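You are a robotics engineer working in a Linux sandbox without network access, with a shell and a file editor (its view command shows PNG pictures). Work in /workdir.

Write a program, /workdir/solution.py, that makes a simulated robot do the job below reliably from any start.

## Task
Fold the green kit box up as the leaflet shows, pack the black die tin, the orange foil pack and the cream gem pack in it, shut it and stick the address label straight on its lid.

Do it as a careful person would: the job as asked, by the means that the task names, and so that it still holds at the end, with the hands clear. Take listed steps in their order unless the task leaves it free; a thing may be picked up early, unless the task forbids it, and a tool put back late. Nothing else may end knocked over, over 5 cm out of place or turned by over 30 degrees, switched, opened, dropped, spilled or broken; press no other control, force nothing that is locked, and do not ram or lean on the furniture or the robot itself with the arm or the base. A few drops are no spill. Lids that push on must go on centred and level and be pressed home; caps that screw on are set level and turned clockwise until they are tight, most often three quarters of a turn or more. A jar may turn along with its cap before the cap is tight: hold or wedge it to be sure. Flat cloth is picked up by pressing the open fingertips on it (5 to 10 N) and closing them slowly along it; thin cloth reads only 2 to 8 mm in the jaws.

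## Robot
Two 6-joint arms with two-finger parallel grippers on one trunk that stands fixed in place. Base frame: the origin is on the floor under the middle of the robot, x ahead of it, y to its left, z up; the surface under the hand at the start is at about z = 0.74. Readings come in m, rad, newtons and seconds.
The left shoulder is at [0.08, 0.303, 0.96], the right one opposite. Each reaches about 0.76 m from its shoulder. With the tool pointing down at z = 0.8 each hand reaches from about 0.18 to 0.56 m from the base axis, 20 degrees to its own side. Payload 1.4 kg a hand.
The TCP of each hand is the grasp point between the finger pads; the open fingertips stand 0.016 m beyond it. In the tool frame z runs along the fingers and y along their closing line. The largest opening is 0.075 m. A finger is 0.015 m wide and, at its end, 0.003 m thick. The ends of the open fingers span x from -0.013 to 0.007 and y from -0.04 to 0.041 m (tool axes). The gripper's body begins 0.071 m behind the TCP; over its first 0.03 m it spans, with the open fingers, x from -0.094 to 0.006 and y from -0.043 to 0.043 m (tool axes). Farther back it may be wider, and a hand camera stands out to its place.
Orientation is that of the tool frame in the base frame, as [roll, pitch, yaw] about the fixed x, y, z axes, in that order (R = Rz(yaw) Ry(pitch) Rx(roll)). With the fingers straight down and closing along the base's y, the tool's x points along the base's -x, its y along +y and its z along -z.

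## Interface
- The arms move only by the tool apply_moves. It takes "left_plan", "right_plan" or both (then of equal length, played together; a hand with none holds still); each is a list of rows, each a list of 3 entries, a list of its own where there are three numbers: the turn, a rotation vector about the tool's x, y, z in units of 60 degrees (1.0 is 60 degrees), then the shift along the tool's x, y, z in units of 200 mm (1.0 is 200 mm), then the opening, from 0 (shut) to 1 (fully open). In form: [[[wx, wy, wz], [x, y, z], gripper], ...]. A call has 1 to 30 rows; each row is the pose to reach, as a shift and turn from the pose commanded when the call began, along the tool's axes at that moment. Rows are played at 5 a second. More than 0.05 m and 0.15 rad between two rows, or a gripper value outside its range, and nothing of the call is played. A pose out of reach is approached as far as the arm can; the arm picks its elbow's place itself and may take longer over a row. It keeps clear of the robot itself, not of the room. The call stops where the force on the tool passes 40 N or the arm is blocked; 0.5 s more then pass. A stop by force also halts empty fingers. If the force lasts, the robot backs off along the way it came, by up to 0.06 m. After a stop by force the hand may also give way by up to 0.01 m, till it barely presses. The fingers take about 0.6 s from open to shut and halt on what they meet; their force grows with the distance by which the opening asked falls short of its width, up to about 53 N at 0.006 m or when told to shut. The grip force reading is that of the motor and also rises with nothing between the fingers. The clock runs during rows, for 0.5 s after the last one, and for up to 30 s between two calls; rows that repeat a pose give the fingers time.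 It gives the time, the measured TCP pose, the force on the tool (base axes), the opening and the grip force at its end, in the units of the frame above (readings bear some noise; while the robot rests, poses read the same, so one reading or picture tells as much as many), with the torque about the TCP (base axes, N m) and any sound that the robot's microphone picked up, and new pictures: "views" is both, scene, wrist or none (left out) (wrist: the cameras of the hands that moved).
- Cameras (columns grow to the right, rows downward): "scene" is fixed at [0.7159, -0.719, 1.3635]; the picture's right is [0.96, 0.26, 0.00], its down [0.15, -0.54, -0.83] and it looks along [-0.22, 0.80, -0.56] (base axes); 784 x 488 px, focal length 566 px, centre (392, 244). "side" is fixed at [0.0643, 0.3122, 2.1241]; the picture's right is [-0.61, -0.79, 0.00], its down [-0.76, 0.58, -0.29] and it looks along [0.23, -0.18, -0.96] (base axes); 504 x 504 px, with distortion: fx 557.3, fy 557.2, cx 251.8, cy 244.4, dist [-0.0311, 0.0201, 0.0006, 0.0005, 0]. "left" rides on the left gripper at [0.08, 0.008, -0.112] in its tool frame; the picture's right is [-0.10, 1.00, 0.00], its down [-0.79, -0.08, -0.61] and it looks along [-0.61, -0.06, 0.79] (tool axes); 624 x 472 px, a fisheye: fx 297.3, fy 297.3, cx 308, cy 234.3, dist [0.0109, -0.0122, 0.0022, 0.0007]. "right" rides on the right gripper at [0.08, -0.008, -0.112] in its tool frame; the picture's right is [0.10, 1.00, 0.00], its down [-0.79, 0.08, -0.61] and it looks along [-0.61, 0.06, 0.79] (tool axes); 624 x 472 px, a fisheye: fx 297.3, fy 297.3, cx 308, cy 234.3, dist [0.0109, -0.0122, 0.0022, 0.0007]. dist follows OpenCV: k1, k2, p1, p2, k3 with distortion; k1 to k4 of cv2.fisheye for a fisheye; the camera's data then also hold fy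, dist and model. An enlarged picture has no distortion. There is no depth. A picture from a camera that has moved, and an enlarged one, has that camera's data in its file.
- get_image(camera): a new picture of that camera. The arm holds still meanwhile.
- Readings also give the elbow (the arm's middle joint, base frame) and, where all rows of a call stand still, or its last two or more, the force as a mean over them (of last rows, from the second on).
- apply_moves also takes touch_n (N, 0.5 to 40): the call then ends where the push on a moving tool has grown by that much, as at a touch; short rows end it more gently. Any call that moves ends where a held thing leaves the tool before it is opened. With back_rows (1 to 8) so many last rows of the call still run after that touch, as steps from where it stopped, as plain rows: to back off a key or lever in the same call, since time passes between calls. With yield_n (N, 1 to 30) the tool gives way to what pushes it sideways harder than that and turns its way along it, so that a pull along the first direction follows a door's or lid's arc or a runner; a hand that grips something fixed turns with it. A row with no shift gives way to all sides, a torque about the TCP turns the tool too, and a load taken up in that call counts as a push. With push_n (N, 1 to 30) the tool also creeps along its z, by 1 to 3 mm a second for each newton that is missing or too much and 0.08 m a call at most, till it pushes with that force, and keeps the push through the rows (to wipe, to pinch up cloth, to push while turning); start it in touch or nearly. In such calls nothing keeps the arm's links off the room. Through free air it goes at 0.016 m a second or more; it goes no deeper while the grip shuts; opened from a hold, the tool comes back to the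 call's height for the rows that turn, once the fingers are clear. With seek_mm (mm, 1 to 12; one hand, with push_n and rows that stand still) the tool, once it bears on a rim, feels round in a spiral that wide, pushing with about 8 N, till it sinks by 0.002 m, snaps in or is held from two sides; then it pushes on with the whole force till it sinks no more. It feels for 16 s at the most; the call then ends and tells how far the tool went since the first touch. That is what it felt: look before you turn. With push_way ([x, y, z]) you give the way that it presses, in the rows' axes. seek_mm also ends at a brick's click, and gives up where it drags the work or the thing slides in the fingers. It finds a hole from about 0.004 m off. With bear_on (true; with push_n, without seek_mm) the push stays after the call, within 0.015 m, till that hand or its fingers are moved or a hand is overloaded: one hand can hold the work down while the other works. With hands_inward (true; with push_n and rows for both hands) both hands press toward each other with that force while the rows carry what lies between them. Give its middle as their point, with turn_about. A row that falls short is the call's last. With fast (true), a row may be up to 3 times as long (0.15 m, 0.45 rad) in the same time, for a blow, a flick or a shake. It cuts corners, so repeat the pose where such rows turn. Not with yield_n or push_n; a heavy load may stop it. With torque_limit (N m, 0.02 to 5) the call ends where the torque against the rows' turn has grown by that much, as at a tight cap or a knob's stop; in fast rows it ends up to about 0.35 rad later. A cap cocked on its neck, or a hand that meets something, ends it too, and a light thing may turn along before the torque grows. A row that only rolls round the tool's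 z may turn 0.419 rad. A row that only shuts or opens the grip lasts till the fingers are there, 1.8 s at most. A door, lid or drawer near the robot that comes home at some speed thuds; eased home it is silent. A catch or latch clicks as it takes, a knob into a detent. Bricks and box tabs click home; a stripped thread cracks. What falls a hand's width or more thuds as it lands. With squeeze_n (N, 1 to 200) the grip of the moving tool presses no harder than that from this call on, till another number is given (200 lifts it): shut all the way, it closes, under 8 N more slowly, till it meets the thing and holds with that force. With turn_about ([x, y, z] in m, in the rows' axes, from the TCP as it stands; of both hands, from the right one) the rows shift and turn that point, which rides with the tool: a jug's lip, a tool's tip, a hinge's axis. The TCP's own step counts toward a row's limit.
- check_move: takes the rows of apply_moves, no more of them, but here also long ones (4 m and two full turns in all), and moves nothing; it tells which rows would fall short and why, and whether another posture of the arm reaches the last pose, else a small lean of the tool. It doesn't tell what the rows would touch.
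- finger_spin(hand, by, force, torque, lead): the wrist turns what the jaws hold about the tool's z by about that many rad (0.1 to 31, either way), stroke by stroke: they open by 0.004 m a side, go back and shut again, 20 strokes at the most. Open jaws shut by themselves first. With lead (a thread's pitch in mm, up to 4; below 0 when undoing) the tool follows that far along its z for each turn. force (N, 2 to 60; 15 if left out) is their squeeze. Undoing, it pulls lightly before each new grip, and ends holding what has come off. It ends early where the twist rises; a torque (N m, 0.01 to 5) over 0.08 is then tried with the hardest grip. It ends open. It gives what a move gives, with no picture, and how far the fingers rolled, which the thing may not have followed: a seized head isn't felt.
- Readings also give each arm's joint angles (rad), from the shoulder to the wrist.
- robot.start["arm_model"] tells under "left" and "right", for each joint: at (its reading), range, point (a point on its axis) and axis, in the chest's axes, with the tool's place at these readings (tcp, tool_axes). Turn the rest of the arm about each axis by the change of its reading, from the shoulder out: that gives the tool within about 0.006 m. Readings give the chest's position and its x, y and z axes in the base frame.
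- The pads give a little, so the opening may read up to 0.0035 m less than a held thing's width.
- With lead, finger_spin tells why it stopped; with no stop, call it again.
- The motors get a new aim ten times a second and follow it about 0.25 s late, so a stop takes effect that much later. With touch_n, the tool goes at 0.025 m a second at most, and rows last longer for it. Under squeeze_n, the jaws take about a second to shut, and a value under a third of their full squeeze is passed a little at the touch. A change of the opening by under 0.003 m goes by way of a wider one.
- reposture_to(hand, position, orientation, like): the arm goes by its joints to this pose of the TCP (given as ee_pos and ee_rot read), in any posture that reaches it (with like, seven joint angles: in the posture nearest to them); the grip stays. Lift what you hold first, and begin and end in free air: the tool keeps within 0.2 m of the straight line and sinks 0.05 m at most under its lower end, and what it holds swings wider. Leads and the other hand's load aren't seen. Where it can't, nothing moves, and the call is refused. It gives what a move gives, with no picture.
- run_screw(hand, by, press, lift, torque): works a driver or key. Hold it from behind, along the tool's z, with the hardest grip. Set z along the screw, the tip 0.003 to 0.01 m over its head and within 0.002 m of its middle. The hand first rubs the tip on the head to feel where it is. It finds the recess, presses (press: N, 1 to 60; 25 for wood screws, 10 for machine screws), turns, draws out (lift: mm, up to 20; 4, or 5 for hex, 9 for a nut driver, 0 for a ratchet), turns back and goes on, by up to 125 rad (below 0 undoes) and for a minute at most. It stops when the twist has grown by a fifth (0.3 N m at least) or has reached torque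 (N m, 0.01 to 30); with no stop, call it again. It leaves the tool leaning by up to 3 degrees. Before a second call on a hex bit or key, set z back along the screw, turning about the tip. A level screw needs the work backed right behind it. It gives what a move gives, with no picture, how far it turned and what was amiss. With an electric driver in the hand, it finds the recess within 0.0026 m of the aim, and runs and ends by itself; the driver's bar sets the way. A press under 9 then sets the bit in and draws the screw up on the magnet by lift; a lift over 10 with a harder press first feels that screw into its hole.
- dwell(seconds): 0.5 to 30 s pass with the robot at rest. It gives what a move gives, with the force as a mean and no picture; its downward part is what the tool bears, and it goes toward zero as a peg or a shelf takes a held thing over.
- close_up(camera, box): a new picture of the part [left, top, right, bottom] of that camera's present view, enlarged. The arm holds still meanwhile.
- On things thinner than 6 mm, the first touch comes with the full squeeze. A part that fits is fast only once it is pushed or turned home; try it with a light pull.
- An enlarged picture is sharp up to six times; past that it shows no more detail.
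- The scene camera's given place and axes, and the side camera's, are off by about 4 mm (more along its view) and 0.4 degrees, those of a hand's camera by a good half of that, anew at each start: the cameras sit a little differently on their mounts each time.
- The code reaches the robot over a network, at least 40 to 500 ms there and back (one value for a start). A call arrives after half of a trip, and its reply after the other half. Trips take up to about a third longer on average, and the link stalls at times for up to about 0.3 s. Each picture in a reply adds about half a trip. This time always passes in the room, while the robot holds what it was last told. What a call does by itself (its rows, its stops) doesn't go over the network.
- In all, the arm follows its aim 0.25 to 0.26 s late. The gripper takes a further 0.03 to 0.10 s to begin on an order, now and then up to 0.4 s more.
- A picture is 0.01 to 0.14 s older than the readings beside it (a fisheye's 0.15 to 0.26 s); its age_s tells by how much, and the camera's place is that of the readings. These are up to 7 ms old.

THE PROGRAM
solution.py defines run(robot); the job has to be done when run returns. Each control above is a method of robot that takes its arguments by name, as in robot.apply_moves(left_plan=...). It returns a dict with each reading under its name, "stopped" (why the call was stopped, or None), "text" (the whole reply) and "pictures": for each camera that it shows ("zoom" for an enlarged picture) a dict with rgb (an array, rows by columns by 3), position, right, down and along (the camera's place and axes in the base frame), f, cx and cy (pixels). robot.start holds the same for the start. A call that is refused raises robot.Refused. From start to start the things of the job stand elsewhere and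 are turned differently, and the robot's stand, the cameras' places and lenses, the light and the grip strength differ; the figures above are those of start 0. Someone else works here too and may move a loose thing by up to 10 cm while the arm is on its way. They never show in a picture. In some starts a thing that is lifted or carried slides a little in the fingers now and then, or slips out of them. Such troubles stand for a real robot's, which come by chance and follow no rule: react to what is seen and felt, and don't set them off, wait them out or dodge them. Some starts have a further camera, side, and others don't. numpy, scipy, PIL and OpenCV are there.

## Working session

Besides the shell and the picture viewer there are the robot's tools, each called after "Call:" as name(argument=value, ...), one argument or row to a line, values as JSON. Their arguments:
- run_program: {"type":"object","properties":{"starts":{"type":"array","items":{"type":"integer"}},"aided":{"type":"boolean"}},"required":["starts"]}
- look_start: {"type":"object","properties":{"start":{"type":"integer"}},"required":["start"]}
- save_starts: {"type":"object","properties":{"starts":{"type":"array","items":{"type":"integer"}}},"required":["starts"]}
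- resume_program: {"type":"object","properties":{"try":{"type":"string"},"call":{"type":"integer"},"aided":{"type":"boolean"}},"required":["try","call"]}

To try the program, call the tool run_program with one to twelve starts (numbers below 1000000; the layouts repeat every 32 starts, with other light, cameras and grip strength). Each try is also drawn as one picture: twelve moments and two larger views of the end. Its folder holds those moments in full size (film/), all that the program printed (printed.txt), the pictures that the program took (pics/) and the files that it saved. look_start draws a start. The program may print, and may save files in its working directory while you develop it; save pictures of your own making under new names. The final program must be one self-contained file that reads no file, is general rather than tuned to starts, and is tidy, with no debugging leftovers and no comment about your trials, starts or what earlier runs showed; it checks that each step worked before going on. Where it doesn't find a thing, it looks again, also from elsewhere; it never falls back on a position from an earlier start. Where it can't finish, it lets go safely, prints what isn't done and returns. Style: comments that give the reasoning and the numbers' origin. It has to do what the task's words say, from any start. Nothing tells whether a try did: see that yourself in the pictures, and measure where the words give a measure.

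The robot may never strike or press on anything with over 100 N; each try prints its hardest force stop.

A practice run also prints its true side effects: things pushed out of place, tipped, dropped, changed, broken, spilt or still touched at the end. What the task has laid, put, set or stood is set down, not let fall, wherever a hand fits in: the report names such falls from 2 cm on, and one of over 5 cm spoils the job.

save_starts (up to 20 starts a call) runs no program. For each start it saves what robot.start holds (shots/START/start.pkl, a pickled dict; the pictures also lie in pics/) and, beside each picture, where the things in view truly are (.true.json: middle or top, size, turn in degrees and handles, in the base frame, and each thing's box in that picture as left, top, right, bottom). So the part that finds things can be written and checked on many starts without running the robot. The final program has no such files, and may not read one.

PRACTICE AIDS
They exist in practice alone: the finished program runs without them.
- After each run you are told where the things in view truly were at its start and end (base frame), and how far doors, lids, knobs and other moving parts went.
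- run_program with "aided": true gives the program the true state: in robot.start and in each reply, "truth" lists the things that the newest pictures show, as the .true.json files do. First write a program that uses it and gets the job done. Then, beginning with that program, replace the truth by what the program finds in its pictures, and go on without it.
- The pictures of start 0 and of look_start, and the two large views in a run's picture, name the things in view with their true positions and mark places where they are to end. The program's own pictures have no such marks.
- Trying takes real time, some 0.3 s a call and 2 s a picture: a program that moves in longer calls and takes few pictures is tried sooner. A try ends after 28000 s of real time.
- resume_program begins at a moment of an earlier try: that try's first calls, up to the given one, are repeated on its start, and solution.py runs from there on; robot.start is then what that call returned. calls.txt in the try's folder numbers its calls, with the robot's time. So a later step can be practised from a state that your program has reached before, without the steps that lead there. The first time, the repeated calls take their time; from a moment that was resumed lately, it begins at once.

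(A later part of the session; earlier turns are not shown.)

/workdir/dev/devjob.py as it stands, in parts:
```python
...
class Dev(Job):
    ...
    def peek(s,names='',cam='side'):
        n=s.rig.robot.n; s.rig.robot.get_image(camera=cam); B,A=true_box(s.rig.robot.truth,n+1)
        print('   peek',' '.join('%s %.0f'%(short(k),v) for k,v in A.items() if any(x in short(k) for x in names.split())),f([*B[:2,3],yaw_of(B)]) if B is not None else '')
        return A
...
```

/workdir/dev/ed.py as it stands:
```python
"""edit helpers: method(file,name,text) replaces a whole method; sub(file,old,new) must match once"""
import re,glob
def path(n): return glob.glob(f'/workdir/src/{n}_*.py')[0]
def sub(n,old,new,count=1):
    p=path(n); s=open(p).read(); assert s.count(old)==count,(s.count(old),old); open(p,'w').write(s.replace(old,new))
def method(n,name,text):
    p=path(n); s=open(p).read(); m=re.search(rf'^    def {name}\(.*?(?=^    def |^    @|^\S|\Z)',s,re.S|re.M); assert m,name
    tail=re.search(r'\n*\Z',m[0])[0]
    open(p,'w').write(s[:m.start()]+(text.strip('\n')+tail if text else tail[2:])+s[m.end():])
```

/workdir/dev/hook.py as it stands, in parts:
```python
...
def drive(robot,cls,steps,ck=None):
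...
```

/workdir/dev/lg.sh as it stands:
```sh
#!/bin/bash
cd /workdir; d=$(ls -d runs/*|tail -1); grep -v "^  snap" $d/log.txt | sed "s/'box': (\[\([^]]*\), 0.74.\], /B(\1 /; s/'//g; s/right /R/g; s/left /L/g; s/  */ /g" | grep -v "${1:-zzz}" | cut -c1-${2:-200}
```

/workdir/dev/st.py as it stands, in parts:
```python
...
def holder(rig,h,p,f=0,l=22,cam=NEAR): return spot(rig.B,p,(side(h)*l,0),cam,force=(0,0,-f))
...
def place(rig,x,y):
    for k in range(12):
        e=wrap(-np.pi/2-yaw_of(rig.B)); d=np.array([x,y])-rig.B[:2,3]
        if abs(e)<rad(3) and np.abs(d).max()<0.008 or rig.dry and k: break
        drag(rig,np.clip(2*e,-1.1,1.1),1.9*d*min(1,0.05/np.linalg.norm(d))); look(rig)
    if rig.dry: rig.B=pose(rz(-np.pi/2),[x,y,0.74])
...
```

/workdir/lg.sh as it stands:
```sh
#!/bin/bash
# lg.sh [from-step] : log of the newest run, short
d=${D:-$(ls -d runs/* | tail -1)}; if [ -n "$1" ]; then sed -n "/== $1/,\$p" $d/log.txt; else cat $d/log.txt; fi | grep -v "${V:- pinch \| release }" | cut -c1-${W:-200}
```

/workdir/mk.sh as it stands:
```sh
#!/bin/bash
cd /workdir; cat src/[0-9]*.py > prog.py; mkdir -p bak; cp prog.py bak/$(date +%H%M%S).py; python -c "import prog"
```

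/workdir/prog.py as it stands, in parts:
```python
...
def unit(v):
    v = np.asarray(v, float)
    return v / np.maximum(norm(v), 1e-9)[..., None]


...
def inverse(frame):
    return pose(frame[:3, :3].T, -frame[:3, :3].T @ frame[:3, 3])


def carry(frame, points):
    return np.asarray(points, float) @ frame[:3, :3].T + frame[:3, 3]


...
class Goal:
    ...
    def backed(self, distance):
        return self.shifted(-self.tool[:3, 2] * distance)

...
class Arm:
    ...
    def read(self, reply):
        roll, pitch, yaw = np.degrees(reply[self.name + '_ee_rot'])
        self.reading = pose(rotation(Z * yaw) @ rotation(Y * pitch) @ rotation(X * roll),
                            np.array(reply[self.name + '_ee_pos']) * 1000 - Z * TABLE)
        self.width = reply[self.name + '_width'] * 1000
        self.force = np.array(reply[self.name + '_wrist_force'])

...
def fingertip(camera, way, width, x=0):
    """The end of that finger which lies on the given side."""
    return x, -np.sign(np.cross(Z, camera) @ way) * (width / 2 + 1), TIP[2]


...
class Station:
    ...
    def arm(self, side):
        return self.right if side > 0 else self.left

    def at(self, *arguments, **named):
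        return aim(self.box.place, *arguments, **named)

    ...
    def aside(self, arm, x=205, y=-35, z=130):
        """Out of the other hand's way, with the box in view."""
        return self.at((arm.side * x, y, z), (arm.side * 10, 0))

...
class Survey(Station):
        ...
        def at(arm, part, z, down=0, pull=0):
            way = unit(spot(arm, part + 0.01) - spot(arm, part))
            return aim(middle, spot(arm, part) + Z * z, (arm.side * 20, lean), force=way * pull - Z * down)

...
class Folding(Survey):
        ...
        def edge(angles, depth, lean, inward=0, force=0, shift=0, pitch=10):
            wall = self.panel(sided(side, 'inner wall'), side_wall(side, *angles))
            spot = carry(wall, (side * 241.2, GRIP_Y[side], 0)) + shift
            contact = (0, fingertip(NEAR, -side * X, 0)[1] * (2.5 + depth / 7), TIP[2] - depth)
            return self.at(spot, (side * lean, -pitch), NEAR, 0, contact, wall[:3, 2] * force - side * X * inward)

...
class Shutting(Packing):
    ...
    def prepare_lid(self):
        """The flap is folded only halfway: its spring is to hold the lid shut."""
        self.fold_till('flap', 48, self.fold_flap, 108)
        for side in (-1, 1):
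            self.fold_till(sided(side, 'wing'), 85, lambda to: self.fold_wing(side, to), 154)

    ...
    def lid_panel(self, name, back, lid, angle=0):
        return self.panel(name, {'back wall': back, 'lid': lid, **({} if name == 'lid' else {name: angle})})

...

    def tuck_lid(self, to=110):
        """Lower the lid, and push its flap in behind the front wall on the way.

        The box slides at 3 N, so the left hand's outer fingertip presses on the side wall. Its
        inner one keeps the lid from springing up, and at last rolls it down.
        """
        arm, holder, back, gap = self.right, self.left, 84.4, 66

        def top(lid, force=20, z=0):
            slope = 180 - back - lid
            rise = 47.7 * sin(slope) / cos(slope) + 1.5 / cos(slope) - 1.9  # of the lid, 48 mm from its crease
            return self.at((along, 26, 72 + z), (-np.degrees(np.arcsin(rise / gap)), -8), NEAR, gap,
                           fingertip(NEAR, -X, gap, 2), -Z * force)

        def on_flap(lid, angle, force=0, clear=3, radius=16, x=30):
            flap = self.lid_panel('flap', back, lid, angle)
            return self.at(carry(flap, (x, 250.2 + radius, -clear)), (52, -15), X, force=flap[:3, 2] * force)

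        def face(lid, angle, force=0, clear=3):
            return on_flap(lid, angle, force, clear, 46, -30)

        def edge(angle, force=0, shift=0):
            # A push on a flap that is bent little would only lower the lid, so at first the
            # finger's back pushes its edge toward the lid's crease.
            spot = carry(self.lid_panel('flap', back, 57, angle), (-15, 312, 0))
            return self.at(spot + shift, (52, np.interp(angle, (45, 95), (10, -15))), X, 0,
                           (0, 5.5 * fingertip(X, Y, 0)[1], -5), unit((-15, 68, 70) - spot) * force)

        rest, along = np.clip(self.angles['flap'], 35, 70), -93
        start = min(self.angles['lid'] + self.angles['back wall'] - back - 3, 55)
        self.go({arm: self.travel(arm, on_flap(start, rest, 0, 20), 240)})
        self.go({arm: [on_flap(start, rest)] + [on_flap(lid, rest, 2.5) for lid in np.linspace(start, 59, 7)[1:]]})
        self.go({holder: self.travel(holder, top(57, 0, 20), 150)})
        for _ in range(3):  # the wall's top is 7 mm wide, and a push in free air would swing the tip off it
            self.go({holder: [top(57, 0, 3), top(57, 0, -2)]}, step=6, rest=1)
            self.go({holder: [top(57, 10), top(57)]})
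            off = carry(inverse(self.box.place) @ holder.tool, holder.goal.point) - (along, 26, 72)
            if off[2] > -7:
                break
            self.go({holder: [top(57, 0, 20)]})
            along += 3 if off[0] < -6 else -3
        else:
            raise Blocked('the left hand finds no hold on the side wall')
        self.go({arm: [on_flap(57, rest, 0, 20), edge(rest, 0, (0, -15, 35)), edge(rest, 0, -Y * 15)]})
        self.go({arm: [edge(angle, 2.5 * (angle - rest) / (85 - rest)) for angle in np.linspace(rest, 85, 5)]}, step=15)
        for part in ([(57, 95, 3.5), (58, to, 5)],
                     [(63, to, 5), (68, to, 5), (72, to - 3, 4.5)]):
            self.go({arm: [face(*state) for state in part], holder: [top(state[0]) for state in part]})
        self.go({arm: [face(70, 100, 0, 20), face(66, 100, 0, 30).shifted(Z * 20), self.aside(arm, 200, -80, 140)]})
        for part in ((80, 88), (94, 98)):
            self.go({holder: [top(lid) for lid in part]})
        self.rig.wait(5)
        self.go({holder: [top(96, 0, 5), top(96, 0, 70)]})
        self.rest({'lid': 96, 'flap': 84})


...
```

```bash
cd /workdir; cat src/8_label.py src/9_run.py
```

```text
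LID_MIDDLE = flat_pose(0, 7, 90, 70.5)  # the label's place on the shut lid, in the box's frame
LAYING = 30  # the slope of the label's held end while the rest is laid down


class Labelling(Shutting):
    """Peeling the label off its feeder and laying it on the lid, with the right hand."""

    def stick_label(self):
        for _ in range(4):
            held = self.label_in_hand(self.peel_label())
            if held is not None:
                self.lay_label(held)
                return
            self.release(self.right)
        raise Unfinished('the label does not stay in the fingers')

    def spot_label(self, near):
        """Search round a spot at the feeder's height, with the right hand's camera."""
        label, view = self.label, self.rig.view('right')
        label.place = flat_pose(*near[:2], -90, FEEDER[2])
        label.angles.update(middle=0, free=0)
        score = label.search([view], 150, range(-88, 90, 4), 3)
        share, count, _ = label.fit([view], LYING * 6, reaches=(10, 6, 4, 3, 2))
        if score > 0.35 and share > 0.7 and count > 25:
            self.feeder = label.place
            return True
        return False

    def find_label(self):
        for spot in (self.feeder[:2, 3], (430, -300), (430, -450), (340, -370)):
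            self.go({self.right: self.travel(self.right, self.overlook(self.right, spot, 165), 150)})
            if self.spot_label(spot):
                return
        raise Unfinished('the label is nowhere to be seen')

    @staticmethod
    def holding(frame, held, slope, y, z, width=0):
        """The goal at which the label's held third, on the lower pad, has its crease at this place."""
        third = frame @ pose(rotation(-X * slope), (0, y, z)) @ pose(place=(0, 15, width / 2))
        return Goal(third @ inverse(held), width)

    def plan_peel(self):
        """Choose a hold that is in reach at the feeder and at the lid: the label's pose in the tool.

        Where the feeder allows only the camera's other side, the box has to be turned to suit.
        """
        for _ in range(5):
            lid = self.box.place @ LID_MIDDLE
            for camera, slope, swing in ((-X, 50, 0), (-X, 50, 15), (-X, 50, 30), (-X, 50, -15), (-X, 58, 15),
                                         (-X, 58, 30), (X, 50, 0), (X, 50, -15), (X, 58, 0), (X, 58, -15)):
                held = inverse(aim(np.eye(4), (0, -33, 0), (swing, -90), camera).tool)
                if self.right.reaches(
                        *(self.holding(self.feeder, held, slope, *spot) for spot in ((-50, 15, 44), (-26, -32, 44), (7, 80))),
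                        *(self.holding(lid, held, LAYING, *spot) for spot in ((-5, 55), (-15, 0), (-45, 5))), spare=6):
                    return held, slope
            self.turn_box(-15)
        raise Unfinished('the label is out of reach')

    def turn_box(self, turn):
        """Push the front wall's left end: the box then turns about a point right of its middle."""
        def at(angle, clear=0, force=0):
            frame = self.box.place @ twist(np.r_[Z * angle, 0, 0, 0], X * 45)
            return aim(frame, (-80, -66 - clear, 45), (-15, -12), -X, force=Y * force)

        self.park(self.right)
        self.go({self.left: self.travel(self.left, at(0, 14))})
        self.go({self.left: [at(0)] + [at(angle, 0, 2) for angle in np.linspace(0, turn, 4)] + [at(turn, 20)]}, step=8)
        self.box.place = self.box.place @ twist(np.r_[Z * turn, 0, 0, 0], X * 45)
        self.rest()

    def peel_label(self):
        """Straddle the end that overhangs the feeder, bend it up, shut on it and lift it off."""
        def at(y, z, width=0):
            return self.holding(self.feeder, held, slope, y, z, width)

        def bent(angle, width):  # pushed along itself the label would jam, so follow its edge's arc
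            return at(30 * (cos(slope) - cos(angle)) - 15, 30 * (sin(angle) - sin(slope)), width)

        def peeled(length, more=0):
            return at(length - 15 - length * cos(slope), length * sin(slope) + more)

        arm = self.right
        for _ in range(4):  # it may be moved while the hand is on its way
            (held, slope), before = self.plan_peel(), self.feeder
            self.go({arm: self.travel(arm, at(-50, 15, 44), 150)}, squeeze_n=200)
            if not self.spot_label(before[:3, 3]):
                self.find_label()
            elif norm(difference(before, self.feeder)) < 12:
                break
        below = bent(0, 44).shifted(-Z * 9)
        self.go({arm: [below.backed(25), below]}, step=10)
        self.go({arm: [bent(slope * part, width) for part, width in (
            (0, 44), (0.25, 36), (0.5, 26), (0.75, 16), (1, 8), (1, 0))]}, step=5, rest=2)
        self.go({arm: [peeled(30), peeled(60), peeled(60, 35)]}, step=6)
        return held

    def label_in_hand(self, held):
        """Bring the label over the lid and see how it hangs in the jaws; None if it is not there."""
        arm, label = self.right, self.label
        self.go({arm: self.travel(arm, self.holding(self.box.place @ LID_MIDDLE, held, LAYING, -5, 65), 160)})
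        for place in ((-125, 5, 150), (-90, -10, 170)):
            self.go({self.left: [self.at(place, (-15, 0))]}, rest=2)
            views = [self.rig.view('left'), self.rig.view('scene')]
            label.place = arm.tool @ held
            label.angles.update(middle=-7, free=-3)
            share, count, _ = label.fit(views, np.array([2, 1, 5, 6, 6, 1.5]), {'middle': 5, 'free': 3},
                                        (20, 12, 8, 5, 3, 2))
            if share > 0.6 and count > 25:
                return inverse(arm.tool) @ label.place
        return None

    def lay_label(self, held):
        """Touch down its free end, lay it, and hold it with the other hand while the jaws slide out."""
        arm, helper, lid = self.right, self.left, self.box.place @ LID_MIDDLE
        end = carry(self.label.folded(self.label.angles)['free'], (0, 45, 0))
        _, y, z = (0, 45, 0) - rotation(-X * LAYING) @ (end + Y * 15)

        def at(y, z, width=0):
            return self.holding(lid, held, LAYING, y, z, width)

        self.go({arm: [at(y, z + 12)]}, rest=2)
        self.go({arm: [at(y, z - 1), at(-15, 1)]}, step=5)
        self.press_label(0, 8)
        self.go({arm: [at(-15, 1, 12)]}, rest=2)
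        self.go({arm: [at(-45, 5, 12)]}, step=6)
        self.go({arm: [at(-60, 60, 12), self.aside(arm)]})
        for _ in range(2):
            for x, y in ((0, -32), (-16, -28), (16, -28), (16, 30), (-16, 30)):
                self.press_label(x, y)
            self.rest()
            if self.label_lies_flat():
                return
        raise Unfinished('the label does not lie flat and straight on the lid')

    def press_label(self, x, y):
        arm = self.left
        goal = self.at(carry(LID_MIDDLE, (x, y, 0)), (-20, 0))
        self.go({arm: self.travel(arm, goal.shifted(Z * 20), 92)})
        self.go({arm: [goal.shifted(Z * 3), goal.but(force=-Z * 9)]}, step=6, rest=2)

    def label_lies_flat(self):
        label, lid = self.label, self.box.place @ LID_MIDDLE
        label.place = lid
        label.angles.update(middle=0, free=0)
        share, _, _ = label.fit(self.views(), np.array([4, 1, 5, 6, 6, 1]), {'middle': 4, 'free': 4})
        off = difference(lid, label.place)
        return share > 0.6 and norm(off[:3]) < 6 and norm(off[3:]) < 15


class Job(Labelling):
    """The whole job, in the leaflet's order."""

    def work(self):
        steps = [('find the blank', self.survey),
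                 ('turn it to face the robot', self.place_blank),
                 ('lift the edges of its sides', self.prise_sides),
                 ('raise the front wall', self.raise_front_wall),
                 ('turn in the ears', self.turn_in_ears),
                 ('raise the back wall and lock the right side', self.lock_right),
                 ('lock the left side', self.lock_left),
                 ('pack the goods', self.pack_goods),
                 ('fold the flap and the wings', self.prepare_lid),
                 ('shut the lid', self.shut_lid),
                 ('stick the label on', self.stick_label)]
        for done, (_, step) in enumerate(steps):
            try:
                step()
            except (Unfinished, self.rig.robot.Refused) as reason:
                print(f'Stopped: {reason}.')
                print('Not done:', '; '.join(what for what, _ in steps[done:]))
                self.give_up()
                return
        print('The box is folded, packed, shut and labelled.')

    def give_up(self):
        try:
            self.back_off()
        except (Unfinished, self.rig.robot.Refused) as reason:
            print(f'The hands could not be drawn clear: {reason}.')


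def run(robot):
    Job(robot).work()
```

```bash
cd /workdir; ./mk.sh; cat > solution.py <<'E'
import sys; sys.path[:0]=['/workdir','/workdir/dev']
from devjob import *
def run(robot): drive(robot,Dev,['shut_lid','stick_label'],'/workdir/runs/088_start4/prepare_lid.pkl')
E
```

```text
(no output)
```

Call:
resume_program(
  try="088_start4",
  call=452,
  aided=true,
)

```text
start 4: the program ran to its end; ended at 807 s after 57 calls; force stops 0; side effects: none; picture: runs/092_start4/film.png
truly, at the start (base frame, m): green kit box middle [0.495, -0.141, 0.741], turned 95.0 degrees; black die tin middle [0.392, 0.43, 0.757], turned 28.0 degrees; green kit box inside top [0.491, -0.141, 0.743], turned 95.0 degrees; orange foil pack middle [0.432, 0.344, 0.758], turned 25.0 degrees; cream gem pack middle [0.469, 0.262, 0.757], turned 21.0 degrees; address label middle [0.384, -0.495, 0.815], turned -75.0 degrees; green kit box lid middle [0.305, -0.156, 0.741], turned to 0.0 degrees (shut 90.0, open 0.0); green kit box tuck flap middle [0.215, -0.164, 0.741], turned to -0.0 degrees (shut 90.0, open 0.0); kit goods board middle [0.432, 0.344, 0.744], turned 25.0 degrees; green kit box back wall middle [0.399, -0.149, 0.741], turned to -0.0 degrees (shut 90.0, open 0.0); green kit box right lid wing middle [0.296, -0.044, 0.741], turned to 0.0 degrees (shut 90.0, open 0.0); green kit box left lid wing middle [0.314, -0.269, 0.741], turned to 0.0 degrees (shut 90.0, open 0.0); green kit box right inner wall middle [0.478, 0.066, 0.741], turned to 0.0 degrees (shut 90.0, open 0.0); green kit box right back ear middle [0.391, -0.027, 0.741], turned to 0.0 degrees (shut 90.0, open 0.0); green kit box left back ear middle [0.41, -0.271, 0.741],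 turned to 0.0 degrees (shut 90.0, open 0.0); green kit box right wall top middle [0.481, 0.029, 0.741], turned to 0.0 degrees (shut 90.0, open 0.0)
truly, at the end (base frame, m): green kit box middle [0.364, -0.037, 0.741], turned -80.0 degrees; black die tin middle [0.346, -0.059, 0.751], turned -77.0 degrees; green kit box inside top [0.368, -0.036, 0.743], turned -80.0 degrees; orange foil pack middle [0.404, -0.049, 0.752], turned -80.0 degrees; cream gem pack middle [0.338, 0.013, 0.751], turned -171.0 degrees; address label middle [0.384, -0.495, 0.815], turned -75.0 degrees; green kit box right wall top middle [0.381, -0.13, 0.811], turned to 88.1 degrees (shut 90.0, open 0.0); green kit box right lid wing middle [0.383, -0.121, 0.826], turned to 90.2 degrees (shut 90.0, open 0.0); green kit box left lid wing middle [0.352, 0.05, 0.826], turned to 88.3 degrees (shut 90.0, open 0.0); green kit box left wall top middle [0.347, 0.057, 0.811], turned to 87.3 degrees (shut 90.0, open 0.0); green kit box right front ear middle [0.344, -0.137, 0.777], turned to 89.5 degrees (shut 90.0, open 0.0); green kit box right outer wall middle [0.381, -0.134, 0.776], turned to 89.6 degrees (shut 90.0, open 0.0); green kit box left outer wall middle [0.346, 0.06, 0.776], turned to 89.6 degrees (shut 90.0, open 0.0); green kit box left front ear middle [0.31, 0.05, 0.777], turned to 89.5 degrees (shut 90.0, open 0.0); green kit box right inner wall middle [0.38, -0.127, 0.777], turned to 91.3 degrees (shut 90.0, open 0.0); green kit box left inner wall middle [0.347, 0.053, 0.777], turned to 92.1 degrees (shut 90.0, open 0.0)
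truly, parts that move: green kit box lid turns from 90 (shut) to 0 (open) degrees: 0 at the start, -4 to 91.9 on the way, 58.6 at the end; green kit box tuck flap turns from 90 (shut) to 0 (open) degrees: -0 at the start, -0 to 109.1 on the way, 40.9 at the end; green kit box back wall turns from 90 (shut) to 0 (open) degrees: -0 at the start, -0.2 to 89.2 on the way, 84.4 at the end; green kit box right lid wing turns from 90 (shut) to 0 (open) degrees: 0 at the start, 0 to 158.6 on the way, 90.2 at the end; green kit box left lid wing turns from 90 (shut) to 0 (open) degrees: 0 at the start, 0 to 149.3 on the way, 88.3 at the end; green kit box right inner wall turns from 90 (shut) to 0 (open) degrees: 0 at the start, 0 to 137.5 on the way, 91.3 at the end; green kit box right back ear turns from 90 (shut) to 0 (open) degrees: 0 at the start, 0 to 152 on the way, 89.5 at the end; green kit box left back ear turns from 90 (shut) to 0 (open) degrees: 0 at the start, 0 to 151.2 on the way, 89.5 at the end
```

```bash
cd /workdir; ./lg.sh
```

```text
  . 453 tuck_lid R (30,92,215) e(1.5,0.3,1.7) r0 F(-0,1,2) w0.0
  . 454 tuck_lid R (30,-44,140) e(-1.2,-0.6,0.8) r1 F(-0,2,2) w0.0
  . 455 tuck_lid L (-93,26,92) e(-1.1,0.3,-0.2) r0 F(-2,-5,1) w66.3
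  . 456 tuck_lid L (-93,26,70) e(-0.5,1,2.6) r0 F(-0,-1,4) w66.3
  . 457 tuck_lid L (-93,26,72) e(-1.9,-0.1,-2.5) r1 F(-1,2,16) w65.4
  . 458 tuck_lid R (-15,-99,127) e(1.1,0.7,1.7) r0 F(0,-1,3) w0.0
  . 459 tuck_lid R (-15,-69,101) e(1.7,-2.6,-1.8) r1 F(0,-2,3) w0.0
  . 460 tuck_lid R (-30,-45,101) e(6.3,-7.7,-8.5) r3 F(2,-9,-1) w0.0 L (-93,26,72) e(0.4,3.3,-1.7) r1 F(-3,-0,14) w66.6
  . 461 tuck_lid R (-30,-51,73) e(7.7,3.2,-2.9) r2 F(5,-6,7) w0.0 L (-93,26,72) e(4.9,16,-3) r4 F(-2,1,9) w66.3
  . 462 tuck_lid R (200,-80,140) e(-0.3,-0.2,-0) r0 F(1,-4,-1) w0.0
  . 463 tuck_lid L (-93,26,72) e(8.7,9.7,-4.3) r3 F(-5,-0,10) w66.3
  . 464 tuck_lid L (-93,26,72) e(18,5.2,-5) r6 F(-8,-2,15) w66.0
  . 466 tuck_lid L (-93,26,142) e(1.2,-1.7,-1.7) r1 F(-0,0,-2) w66.3
 look 471 0.55 740 (367,-35,-89) err (-1.0,2.6,-0.9) back 88/? lid 53/? flap 48/? Rfrontear 83/90 Rwalltop 93/89 Lfrontear 81/90 Lwalltop 93/88
  . 472 tuck_lid R (30,-39,170) e(1.2,-0.2,0.4) r0 F(1,-0,2) w0.0
  . 473 tuck_lid R (30,-44,143) e(2.3,-1.8,-2.9) r1 F(-0,1,1) w0.0
  . 474 tuck_lid L (-93,26,92) e(-1.5,-0.1,0.8) r1 F(-2,-4,2) w66.3
  . 475 tuck_lid L (-93,26,70) e(-0.3,0.4,2.6) r0 F(-2,-1,4) w66.3
  . 476 tuck_lid L (-93,26,72) e(-2.4,0.1,-2.7) r1 F(-0,-1,17) w65.4
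  . 477 tuck_lid R (-15,-102,137) e(0.7,0.1,-0.5) r0 F(1,-0,2) w0.0
  . 478 tuck_lid R (-15,-69,101) e(1,0.4,0.6) r0 F(1,-1,3) w0.0
  . 479 tuck_lid R (-30,-45,101) e(8,-10,-11) r4 F(-1,-5,-3) w0.0 L (-93,26,72) e(0,2.8,-2.1) r1 F(-0,1,12) w66.3
  . 480 tuck_lid R (-30,-51,73) e(6.3,-0.5,-3.9) r2 F(6,-8,7) w0.0 L (-93,26,72) e(4.5,11,-1.8) r3 F(-2,2,7) w66.3
  . 481 tuck_lid R (200,-80,140) e(-1,-0.4,-0.3) r0 F(-0,-3,0) w0.0
  . 482 tuck_lid L (-93,26,72) e(6.2,10,-2.8) r3 F(-3,1,11) w66.0
  . 483 tuck_lid L (-93,26,72) e(7.2,8.9,-1.3) r3 F(-6,1,19) w66.0
  . 485 tuck_lid L (-93,26,142) e(-0.6,0.6,-2) r0 F(-2,-1,-3) w66.3
 look 490 0.53 740 (362,-37,-85) err (-1.0,1.4,-3.8) lid 55/? flap 49/? Rfrontear 84/90 Rwalltop 93/88 Lfrontear 82/90 Lwalltop 93/88
  . 491 tuck_lid R (30,-40,169) e(1.9,0,0.4) r0 F(0,1,2) w0.0
  . 492 tuck_lid R (30,-44,142) e(2.5,-1.8,-2.4) r1 F(-0,1,2) w0.0
  . 493 tuck_lid L (-93,26,92) e(0.6,0.6,1.6) r1 F(-0,-0,1) w65.7
  . 494 tuck_lid L (-93,26,70) e(-0,0.2,2.4) r0 F(-1,-1,4) w65.7
  . 495 tuck_lid L (-93,26,72) e(-2.2,-0,-2.7) r1 F(1,1,17) w65.1
  . 496 tuck_lid R (-15,-101,135) e(0.5,0.6,0.6) r0 F(0,0,1) w0.0
  . 497 tuck_lid R (-15,-69,101) e(0,-0.2,0.9) r0 F(-0,-1,3) w0.0
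  . 498 tuck_lid R (-30,-45,101) e(7.9,-10,-12) r4 F(0,-7,-2) w0.0 L (-93,26,72) e(-0.1,4.6,-2) r1 F(-2,1,12) w66.0
  . 499 tuck_lid R (-30,-51,73) e(4.8,0.8,-3.7) r2 F(1,-3,2) w0.0 L (-93,26,72) e(5,16,-2.4) r4 F(-2,1,9) w66.0
  . 500 tuck_lid R (200,-80,140) e(-1.1,1,0.5) r1 F(-1,-3,-1) w0.0
  . 501 tuck_lid L (-93,26,72) e(6.2,11,-2.9) r3 F(-2,-1,11) w65.4
  . 502 tuck_lid L (-93,26,72) e(7,10,0.1) r3 F(-7,1,17) w65.4
  . 504 tuck_lid L (-93,26,142) e(-1.2,1,-2) r1 F(-0,1,-3) w65.7
 look 509 0.52 747 (361,-39,-80) err (-0.3,1.8,-3.7) front 88/84 lid 57/? flap 44/? Rfrontear 84/90 Rwalltop 93/88 Lfrontear 82/90 Lwalltop 94/87
FAILED Unfinished('the lid is not shut') ['shut_lid:1723', 'until:1000']
== failed call 509 t 806
```

View /workdir/runs/092_start4/film.png

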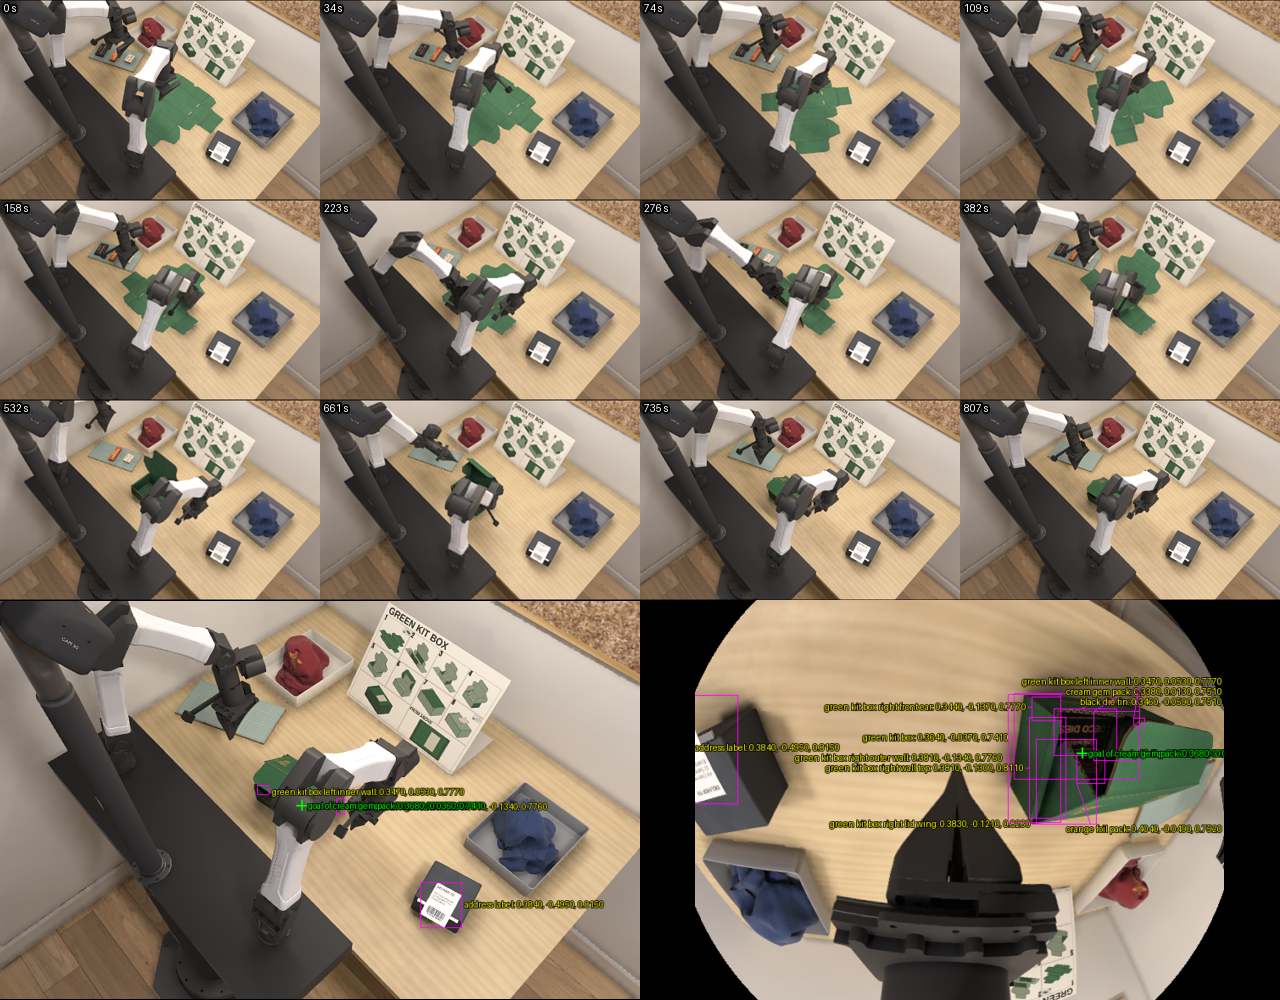

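```bash
cd /workdir; D=runs/091_start4 ./lg.sh | head -40; D=runs/090_start4 ./lg.sh | head -30; sed -n '/^def kit_box/,/^def /p' src/3_see.py
```

```text
  . 504 tuck_lid R (30,-40,169) e(1.2,-0.1,1.2) r1 F(1,-1,2) w0.0
  . 505 tuck_lid R (30,-44,144) e(2.6,-1.9,-2) r1 F(1,1,2) w0.0
  . 506 tuck_lid L (-93,26,92) e(-0.9,1.7,0.8) r1 F(-1,-1,2) w66.0
  . 507 tuck_lid L (-93,26,70) e(-0,0.7,2.6) r1 F(-1,2,4) w65.7
  . 508 tuck_lid L (-93,26,72) e(-2.6,0.4,-2.9) r1 F(-1,-2,16) w65.1
  . 509 tuck_lid R (-15,-102,141) e(-0.1,-0.1,0.6) r0 F(0,1,2) w0.0
   peek lid 56 back 90 flap 43 (412,-50,-86)
  . 511 tuck_lid R (-15,-69,101) e(0.2,-0.5,1.3) r0 F(1,-3,3) w0.0
   peek lid 61 back 84 flap 87 (412,-50,-86)
  . 513 tuck_lid R (-30,-45,101) e(3.9,-9.6,-6.7) r3 F(-2,-7,-0) w0.0 L (-93,26,72) e(-0.5,0.3,-2.4) r1 F(-2,-1,14) w65.7
   peek lid 55 back 84 flap 100 (415,-52,-85)
  . 515 tuck_lid R (-30,-51,73) e(3,-0.1,-0.9) r1 F(1,-2,1) w0.0 L (-93,26,72) e(1.6,2.5,-2.4) r1 F(-3,-1,15) w65.4
   peek lid 69 back 84 flap 105 (415,-52,-85)
  . 517 tuck_lid R (200,-80,140) e(-0.5,-0.7,-0.3) r1 F(1,-4,-1) w0.0
   peek lid 69 back 84 flap 96 (415,-52,-85)
  . 519 tuck_lid L (-93,26,72) e(2.3,2.9,-2.2) r1 F(-3,-2,16) w65.7
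  . 520 tuck_lid L (-93,26,72) e(3.3,2.5,-2.3) r1 F(-4,-3,16) w65.7
  . 522 tuck_lid L (-93,26,142) e(-0.8,1.3,-0.2) r1 F(3,3,1) w66.0
 look 527 0.67 1017 (412,-55,-86) err (-0.5,2.8,-2.8) back 85/? lid 96/97 flap 79/82 Rfrontear 83/90 Rwalltop 94/89 Lfrontear 82/90 Lwalltop 94/88
== tuck_lid call 527 t 835
  . 504 tuck_lid R (30,-40,169) e(1.1,-0.8,2) r0 F(1,-1,2) w0.0
  . 505 tuck_lid R (30,-44,144) e(2.5,-2.5,-3) r1 F(0,4,-0) w0.0
  . 506 tuck_lid L (-93,26,92) e(-0.9,1.7,0.8) r1 F(-1,-1,2) w66.0
  . 507 tuck_lid L (-93,26,70) e(0.1,0.7,2.8) r1 F(0,1,4) w65.7
  . 508 tuck_lid L (-93,26,72) e(-2.4,0.8,-2.9) r1 F(-0,3,17) w65.1
  . 509 tuck_lid R (-30,-72,154) e(-0.4,-3,0.1) r0 F(2,-4,-0) w0.0
  ! 512 ['6.18 times; it has an f, cx and cy of its own']
   peek lid 57 back 90 flap 43 Lfrontear 90 front 91 (412,-50,-86)
  . 515 tuck_lid R (-30,-45,101) e(2.3,-0.9,-0.6) r1 F(1,-8,2) w0.0 L (-93,26,72) e(-0.8,0.4,-2.8) r0 F(-1,-1,14) w65.1
  ! 518 ['6.18 times; it has an f, cx and cy of its own']
   peek lid 83 back 84 flap 48 Lfrontear 90 front 91 Rfrontear 90 (417,-52,-84)
  . 521 tuck_lid R (-30,-51,73) e(-6.2,1.8,9.6) r2 F(0,-4,7) w0.0 L (-93,26,72) e(-0.3,0.7,-2.3) r0 F(-2,-2,16) w65.4
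  ! 524 ['6.18 times; it has an f, cx and cy of its own']
   peek lid 92 back 84 flap 35 Lfrontear 90 front 91 Rfrontear 90 (417,-52,-83)
  . 527 tuck_lid R (200,-80,140) e(0,-0.4,0.6) r0 F(-1,-3,-0) w0.0
  ! 530 ['6.18 times; it has an f, cx and cy of its own']
   peek lid 72 back 84 flap 46 Lfrontear 90 front 91 (417,-52,-83)
  . 533 tuck_lid L (-93,26,72) e(0.5,0.6,-2.2) r1 F(-4,-2,17) w65.7
  . 534 tuck_lid L (-93,26,72) e(1.7,-0.4,-0.1) r2 F(-7,-1,19) w65.4
  . 536 tuck_lid L (-93,26,142) e(0.5,-0.3,0.7) r0 F(-3,-4,-2) w66.0
  ! 540 ['6.18 times; it has an f, cx and cy of its own']
   peek flap 39 Lfrontear 90 front 91 (415,-52,-83)
 look 545 0.58 829 (411,-55,-83) err (-0.4,2.8,-4.0) front 91/91 back 86/? lid 56/? flap 44/39 Rwalltop 93/89 Lfrontear 83/90 Lwalltop 94/88
== tuck_lid call 545 t 840
def kit_box():
    """The blank, measured from enlarged pictures of it. Its card is 3 mm thick."""
    panels = {
        'floor': (None, (0, 0), Y, mirrored([(98.4, -61.5), (98.4, 61.5)])),
        'front wall': ('floor', (0, -61.5), -Y, mirrored(
            [(0.1, -120.4), (7.4, -123.5), (10.5, -130.9), (95, -130.9), (95, -61.5)])),
        'back wall': ('floor', (0, 61.5), Y, mirrored([(95, 61.5), (95, 128.5), (88, 130.5)])),
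        'lid': ('back wall', (0, 130.5), Y, mirrored([(86.8, 130.5), (86.8, 250.2)])),
        'flap': ('lid', (0, 250.2), Y, mirrored(
            [(82.1, 250.2), (82.2, 292.1), (78.6, 302.5), (71.4, 308.8), (62.7, 312)]))}
    right = {
        'front ear': ('front wall', 95, [(95, -128.9), (127.9, -126.6), (152.6, -112.9),
                                         (152.5, -69), (149, -65), (95, -65)]),
        'back ear': ('back wall', 95, [(95, 65), (149, 65), (152.4, 69), (152.3, 112.1),
                                       (127.3, 125.7), (95, 128.5)]),
        'outer wall': ('floor', 98.4, [(98.4, -61.5), (105, -63.2), (167.4, -62.8),
                                       (167.4, 62.6), (105, 62.8), (98.4, 61.5)]),
        'wall top': ('outer wall', 167.4, [(167.4, -59), (174.1, -58.6), (174.1, 58.4), (167.4, 58.8)]),
        'inner wall': ('wall top', 174.1, [
            (174.1, -58.6), (241.2, -55.7), (241.2, -42), (245, -41), (245, -23), (241.2, -22),
            (241.2, 22), (245, 23), (245, 41), (241.2, 42), (241.2, 55.7), (174.1, 58.4)]),
        'wing': ('lid', 86.8, [(86.8, 130.5), (99.7, 135.8), (110.9, 141.4), (123.5, 152),
                               (135.9, 167), (146.8, 183.7), (146.8, 221.8), (86.8, 243)])}
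    for side in (1, -1):
        for name, (parent, crease, outline) in right.items():
            panels[sided(side, name)] = (parent if parent in panels else sided(side, parent),
                                         (side * crease, 0), side * X, [(side * x, y) for x, y in outline])
    return Sheet(panels, 3, is_card)
```

```bash
cd /workdir; cat > /tmp/e.py <<'E'
import sys; sys.path.insert(0,'/workdir/dev')
from ed import *
p=path(7); s=open(p).read()
a=s.index("        def face(lid, angle"); b=s.index("        rest, along =")
s=s[:a]+'''        def edge(lid, angle, force=0, shift=0):
            # A push on the face of a flap that is bent little would only lower the lid, so the
            # finger's back pushes its edge toward the lid's crease.
            spot = carry(self.lid_panel('flap', back, lid, angle), (-15, 312, 0))
            return self.at(spot + shift, (52, np.interp(angle, (45, 95), (10, -12))), X, 0,
                           (0, 5.5 * fingertip(X, Y, 0)[1], -5), unit((-15, 68, 70) - spot) * force)

'''+s[b:]
a=s.index("        self.go({arm: [on_flap(57, rest, 0, 20), edge"); b=s.index("        for part in ((80, 88)")
s=s[:a]+'''        self.go({arm: [on_flap(57, rest, 0, 20), edge(57, rest, 0, (0, -15, 35)), edge(57, rest, 0, -Y * 15)]})
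        force = 3.5
        self.go({arm: [edge(57, angle, force * (angle - rest) / (to - rest)) for angle in np.linspace(rest, to, 8)]},
                step=15, rest=1)
        for _ in range(3):  # the flap clears the front wall from 100 degrees on, with 1 mm for each more
            lag = -self.miss(arm)[1]
            if lag < 4:
                break
            force += min(lag, 8) / 3.5
            self.go({arm: [edge(57, to, force)]}, rest=1)
        self.go({arm: [edge(63, to, force)], holder: [top(63)]})
        # With the fingertip just inside the front wall, the flap slides down its back.
        self.go({arm: [edge(64, to, force), edge(65, to - 3, 0.7 * force)], holder: [top(70), top(78)]})
        self.go({arm: [edge(63, to - 5).backed(10), edge(63, to - 8).backed(50), self.aside(arm, 200, -80, 140)]})
'''+s[b:].replace("((80, 88), (94, 98))","((84, 90), (94, 98))")
s=s.replace("off = carry(inverse(self.box.place) @ holder.tool, holder.goal.point) - (along, 26, 72)","off = self.miss(holder)").replace("def tuck_lid(self, to=110)","def tuck_lid(self, to=112)")
s=s.replace('''        def on_flap(lid, angle, force=0, clear=3, radius=16, x=30):
            flap = self.lid_panel('flap', back, lid, angle)
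            return self.at(carry(flap, (x, 250.2 + radius, -clear))''','''        def on_flap(lid, angle, force=0, clear=3):
            flap = self.lid_panel('flap', back, lid, angle)
            return self.at(carry(flap, (30, 266, -clear))''')
open(p,'w').write(s)
sub(4,'''    @staticmethod
    def over(''','''    def miss(self, arm):
        """How far a hand's working point is from its goal, in the box's axes."""
        return (carry(arm.tool, arm.goal.point) - carry(arm.goal.tool, arm.goal.point)) @ self.box.place[:3, :3]

    @staticmethod
    def over(''')
E
python /tmp/e.py; ./mk.sh; cat > solution.py <<'E'
import sys; sys.path[:0]=['/workdir','/workdir/dev']
from devjob import *
class D(Dev):
    def go(s,paths,**k):
        super().go(paths,_frame=sys._getframe(1),**k)
        if sys._getframe(1).f_code.co_name=='tuck_lid' and s.right in paths and getattr(s,'k',0)>1: s.peek('lid flap back','left')
        s.k=getattr(s,'k',0)+1
def run(robot): drive(robot,D,['tuck_lid'],'/workdir/runs/088_start4/prepare_lid.pkl')
E
```

```text
(no output)
```

Call:
resume_program(
  try="088_start4",
  call=452,
  aided=true,
)

```text
start 4: the program ran to its end; ended at 739 s after 28 calls; force stops 0; side effects: none; picture: runs/093_start4/film.png
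truly, at the start (base frame, m): green kit box middle [0.495, -0.141, 0.741], turned 95.0 degrees; black die tin middle [0.392, 0.43, 0.757], turned 28.0 degrees; green kit box inside top [0.491, -0.141, 0.743], turned 95.0 degrees; orange foil pack middle [0.432, 0.344, 0.758], turned 25.0 degrees; cream gem pack middle [0.469, 0.262, 0.757], turned 21.0 degrees; address label middle [0.384, -0.495, 0.815], turned -75.0 degrees; green kit box lid middle [0.305, -0.156, 0.741], turned to 0.0 degrees (shut 90.0, open 0.0); green kit box tuck flap middle [0.215, -0.164, 0.741], turned to -0.0 degrees (shut 90.0, open 0.0); kit goods board middle [0.432, 0.344, 0.744], turned 25.0 degrees; green kit box back wall middle [0.399, -0.149, 0.741], turned to -0.0 degrees (shut 90.0, open 0.0); green kit box right lid wing middle [0.296, -0.044, 0.741], turned to 0.0 degrees (shut 90.0, open 0.0); green kit box left lid wing middle [0.314, -0.269, 0.741], turned to 0.0 degrees (shut 90.0, open 0.0); green kit box right inner wall middle [0.478, 0.066, 0.741], turned to 0.0 degrees (shut 90.0, open 0.0); green kit box right back ear middle [0.391, -0.027, 0.741], turned to 0.0 degrees (shut 90.0, open 0.0); green kit box left back ear middle [0.41, -0.271, 0.741], turned to 0.0 degrees (shut 90.0, open 0.0); green kit box right wall top middle [0.481, 0.029, 0.741], turned to 0.0 degrees (shut 90.0, open 0.0)
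truly, at the end (base frame, m): green kit box middle [0.383, -0.039, 0.741], turned -77.0 degrees; black die tin middle [0.365, -0.062, 0.751], turned -76.0 degrees; green kit box inside top [0.387, -0.039, 0.743], turned -77.0 degrees; orange foil pack middle [0.422, -0.048, 0.752], turned -77.0 degrees; address label middle [0.384, -0.495, 0.815], turned -75.0 degrees; green kit box right lid wing middle [0.399, -0.125, 0.825], turned to 90.3 degrees (shut 90.0, open 0.0); green kit box right wall top middle [0.404, -0.132, 0.811], turned to 88.6 degrees (shut 90.0, open 0.0); green kit box left wall top middle [0.362, 0.053, 0.811], turned to 88.2 degrees (shut 90.0, open 0.0); green kit box left lid wing middle [0.36, 0.045, 0.825], turned to 88.4 degrees (shut 90.0, open 0.0); green kit box right front ear middle [0.371, -0.14, 0.775], turned to 89.6 degrees (shut 90.0, open 0.0); green kit box right outer wall middle [0.404, -0.136, 0.776], turned to 89.6 degrees (shut 90.0, open 0.0); green kit box right inner wall middle [0.403, -0.129, 0.777], turned to 90.8 degrees (shut 90.0, open 0.0); green kit box left outer wall middle [0.361, 0.057, 0.776], turned to 89.6 degrees (shut 90.0, open 0.0); green kit box tuck flap middle [0.318, -0.054, 0.874], turned to 49.1 degrees (shut 90.0, open 0.0); green kit box lid middle [0.395, -0.037, 0.846], turned to 53.2 degrees (shut 90.0, open 0.0); green kit box front wall middle [0.323, -0.053, 0.776], turned to 90.0 degrees (shut 90.0, open 0.0)
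truly, parts that move: green kit box lid turns from 90 (shut) to 0 (open) degrees: 0 at the start, -0.9 to 86.4 on the way, 53.2 at the end; green kit box tuck flap turns from 90 (shut) to 0 (open) degrees: -0 at the start, -0 to 106.5 on the way, 49.1 at the end; green kit box back wall turns from 90 (shut) to 0 (open) degrees: -0 at the start, -0 to 90.7 on the way, 90.7 at the end; green kit box right lid wing turns from 90 (shut) to 0 (open) degrees: 0 at the start, 0 to 90.5 on the way, 90.3 at the end; green kit box left lid wing turns from 90 (shut) to 0 (open) degrees: 0 at the start, 0 to 91.6 on the way, 88.4 at the end; green kit box right inner wall turns from 90 (shut) to 0 (open) degrees: 0 at the start, 0 to 90.8 on the way, 90.8 at the end; green kit box right back ear turns from 90 (shut) to 0 (open) degrees: 0 at the start, 0 to 89.5 on the way, 89.5 at the end; green kit box left back ear turns from 90 (shut) to 0 (open) degrees: 0 at the start, 0 to 90 on the way, 89.6 at the end
```

```bash
cd /workdir; ./lg.sh
```

```text
  . 453 tuck_lid R (30,92,215) e(1.4,0.5,1.3) r0 F(-0,1,2) w0.0
  . 454 tuck_lid R (30,-44,140) e(-1.7,-1.2,0.5) r1 F(-0,2,2) w0.0
  . 455 tuck_lid L (-93,26,92) e(-1.2,1.2,0.9) r1 F(-1,-1,2) w66.3
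  . 456 tuck_lid L (-93,26,70) e(0.2,0.8,2.5) r0 F(-0,-1,5) w66.3
  . 457 tuck_lid L (-93,26,72) e(-1.9,0.2,-2.6) r1 F(-1,-2,17) w65.4
  . 458 tuck_lid R (-15,-99,127) e(0.4,0.2,1.8) r0 F(1,0,2) w0.0
   peek lid 47 back 89 Lbackear 90 flap 56 (386,-29,-90)
  . 460 tuck_lid R (-15,-44,86) e(-1.2,-6.8,1) r2 F(5,-11,9) w0.0
   peek lid 55 back 86 Lbackear 90 flap 99 (396,-30,-85)
  . 462 tuck_lid R (-15,-44,86) e(-0.9,-6.3,1.3) r2 F(3,-8,6) w0.0
   peek lid 55 back 86 Lbackear 90 flap 99 (396,-30,-85)
  . 464 tuck_lid R (-15,-44,86) e(-0.6,-0.7,2) r0 F(3,-10,5) w0.0
   peek lid 55 back 86 Lbackear 90 flap 103 (398,-30,-85)
  . 466 tuck_lid R (-15,-45,74) e(0.5,9.3,6) r3 F(4,-8,9) w0.0 L (-93,26,72) e(2,8.5,-1.6) r2 F(-1,1,12) w66.3
   peek lid 60 back 84 Lbackear 90 flap 106 (404,-32,-82)
  . 468 tuck_lid R (-15,-49,71) e(-1.9,11,8.4) r3 F(5,-3,10) w0.0 L (-93,26,72) e(1.8,29,-1.7) r7 F(-6,4,10) w66.6
   peek lid 61 back 84 Lbackear 90 flap 106 (404,-32,-82)
  . 470 tuck_lid R (200,-80,140) e(-0.9,-0.2,0.1) r1 F(0,-4,-1) w0.0
   peek lid 56 back 86 Lbackear 90 flap 59 (391,-42,-80)
  . 472 tuck_lid L (-93,26,72) e(9.6,18,-3.1) r5 F(-3,0,13) w66.0
  . 473 tuck_lid L (-93,26,72) e(11,13,-2.8) r4 F(-5,1,15) w65.7
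  . 475 tuck_lid L (-93,26,142) e(1,-0.8,-2.3) r0 F(-1,-2,-1) w66.3
 look 480 0.59 823 (380,-41,-78) err (-0.9,1.7,-3.2) back 91/91 lid 53/53 flap 49/49 Rfrontear 83/90 Rwalltop 93/89 Lwalltop 93/88
== tuck_lid call 480 t 739
```

```bash
cd /workdir; cat > /tmp/e.py <<'E'
import sys; sys.path.insert(0,'/workdir/dev')
from ed import *
sub(7,"(0, 5.5 * fingertip(X, Y, 0)[1], -5)","(0, 4.4 * fingertip(X, Y, 0)[1], 3)")
p=path(7); s=open(p).read(); s=s.replace("edge(57,","edge(53,"); open(p,'w').write(s)
sub(7,"[edge(64, to, force), edge(65, to - 3, 0.7 * force)]","[edge(65, to, force), edge(66, to - 3, 0.7 * force)]")
sub(7,"edge(63, to - 5).backed(10), edge(63, to - 8).backed(50)","edge(65, to - 5).backed(10), edge(65, to - 8).backed(50)")
E
python /tmp/e.py; ./mk.sh
```

```text
(no output)
```

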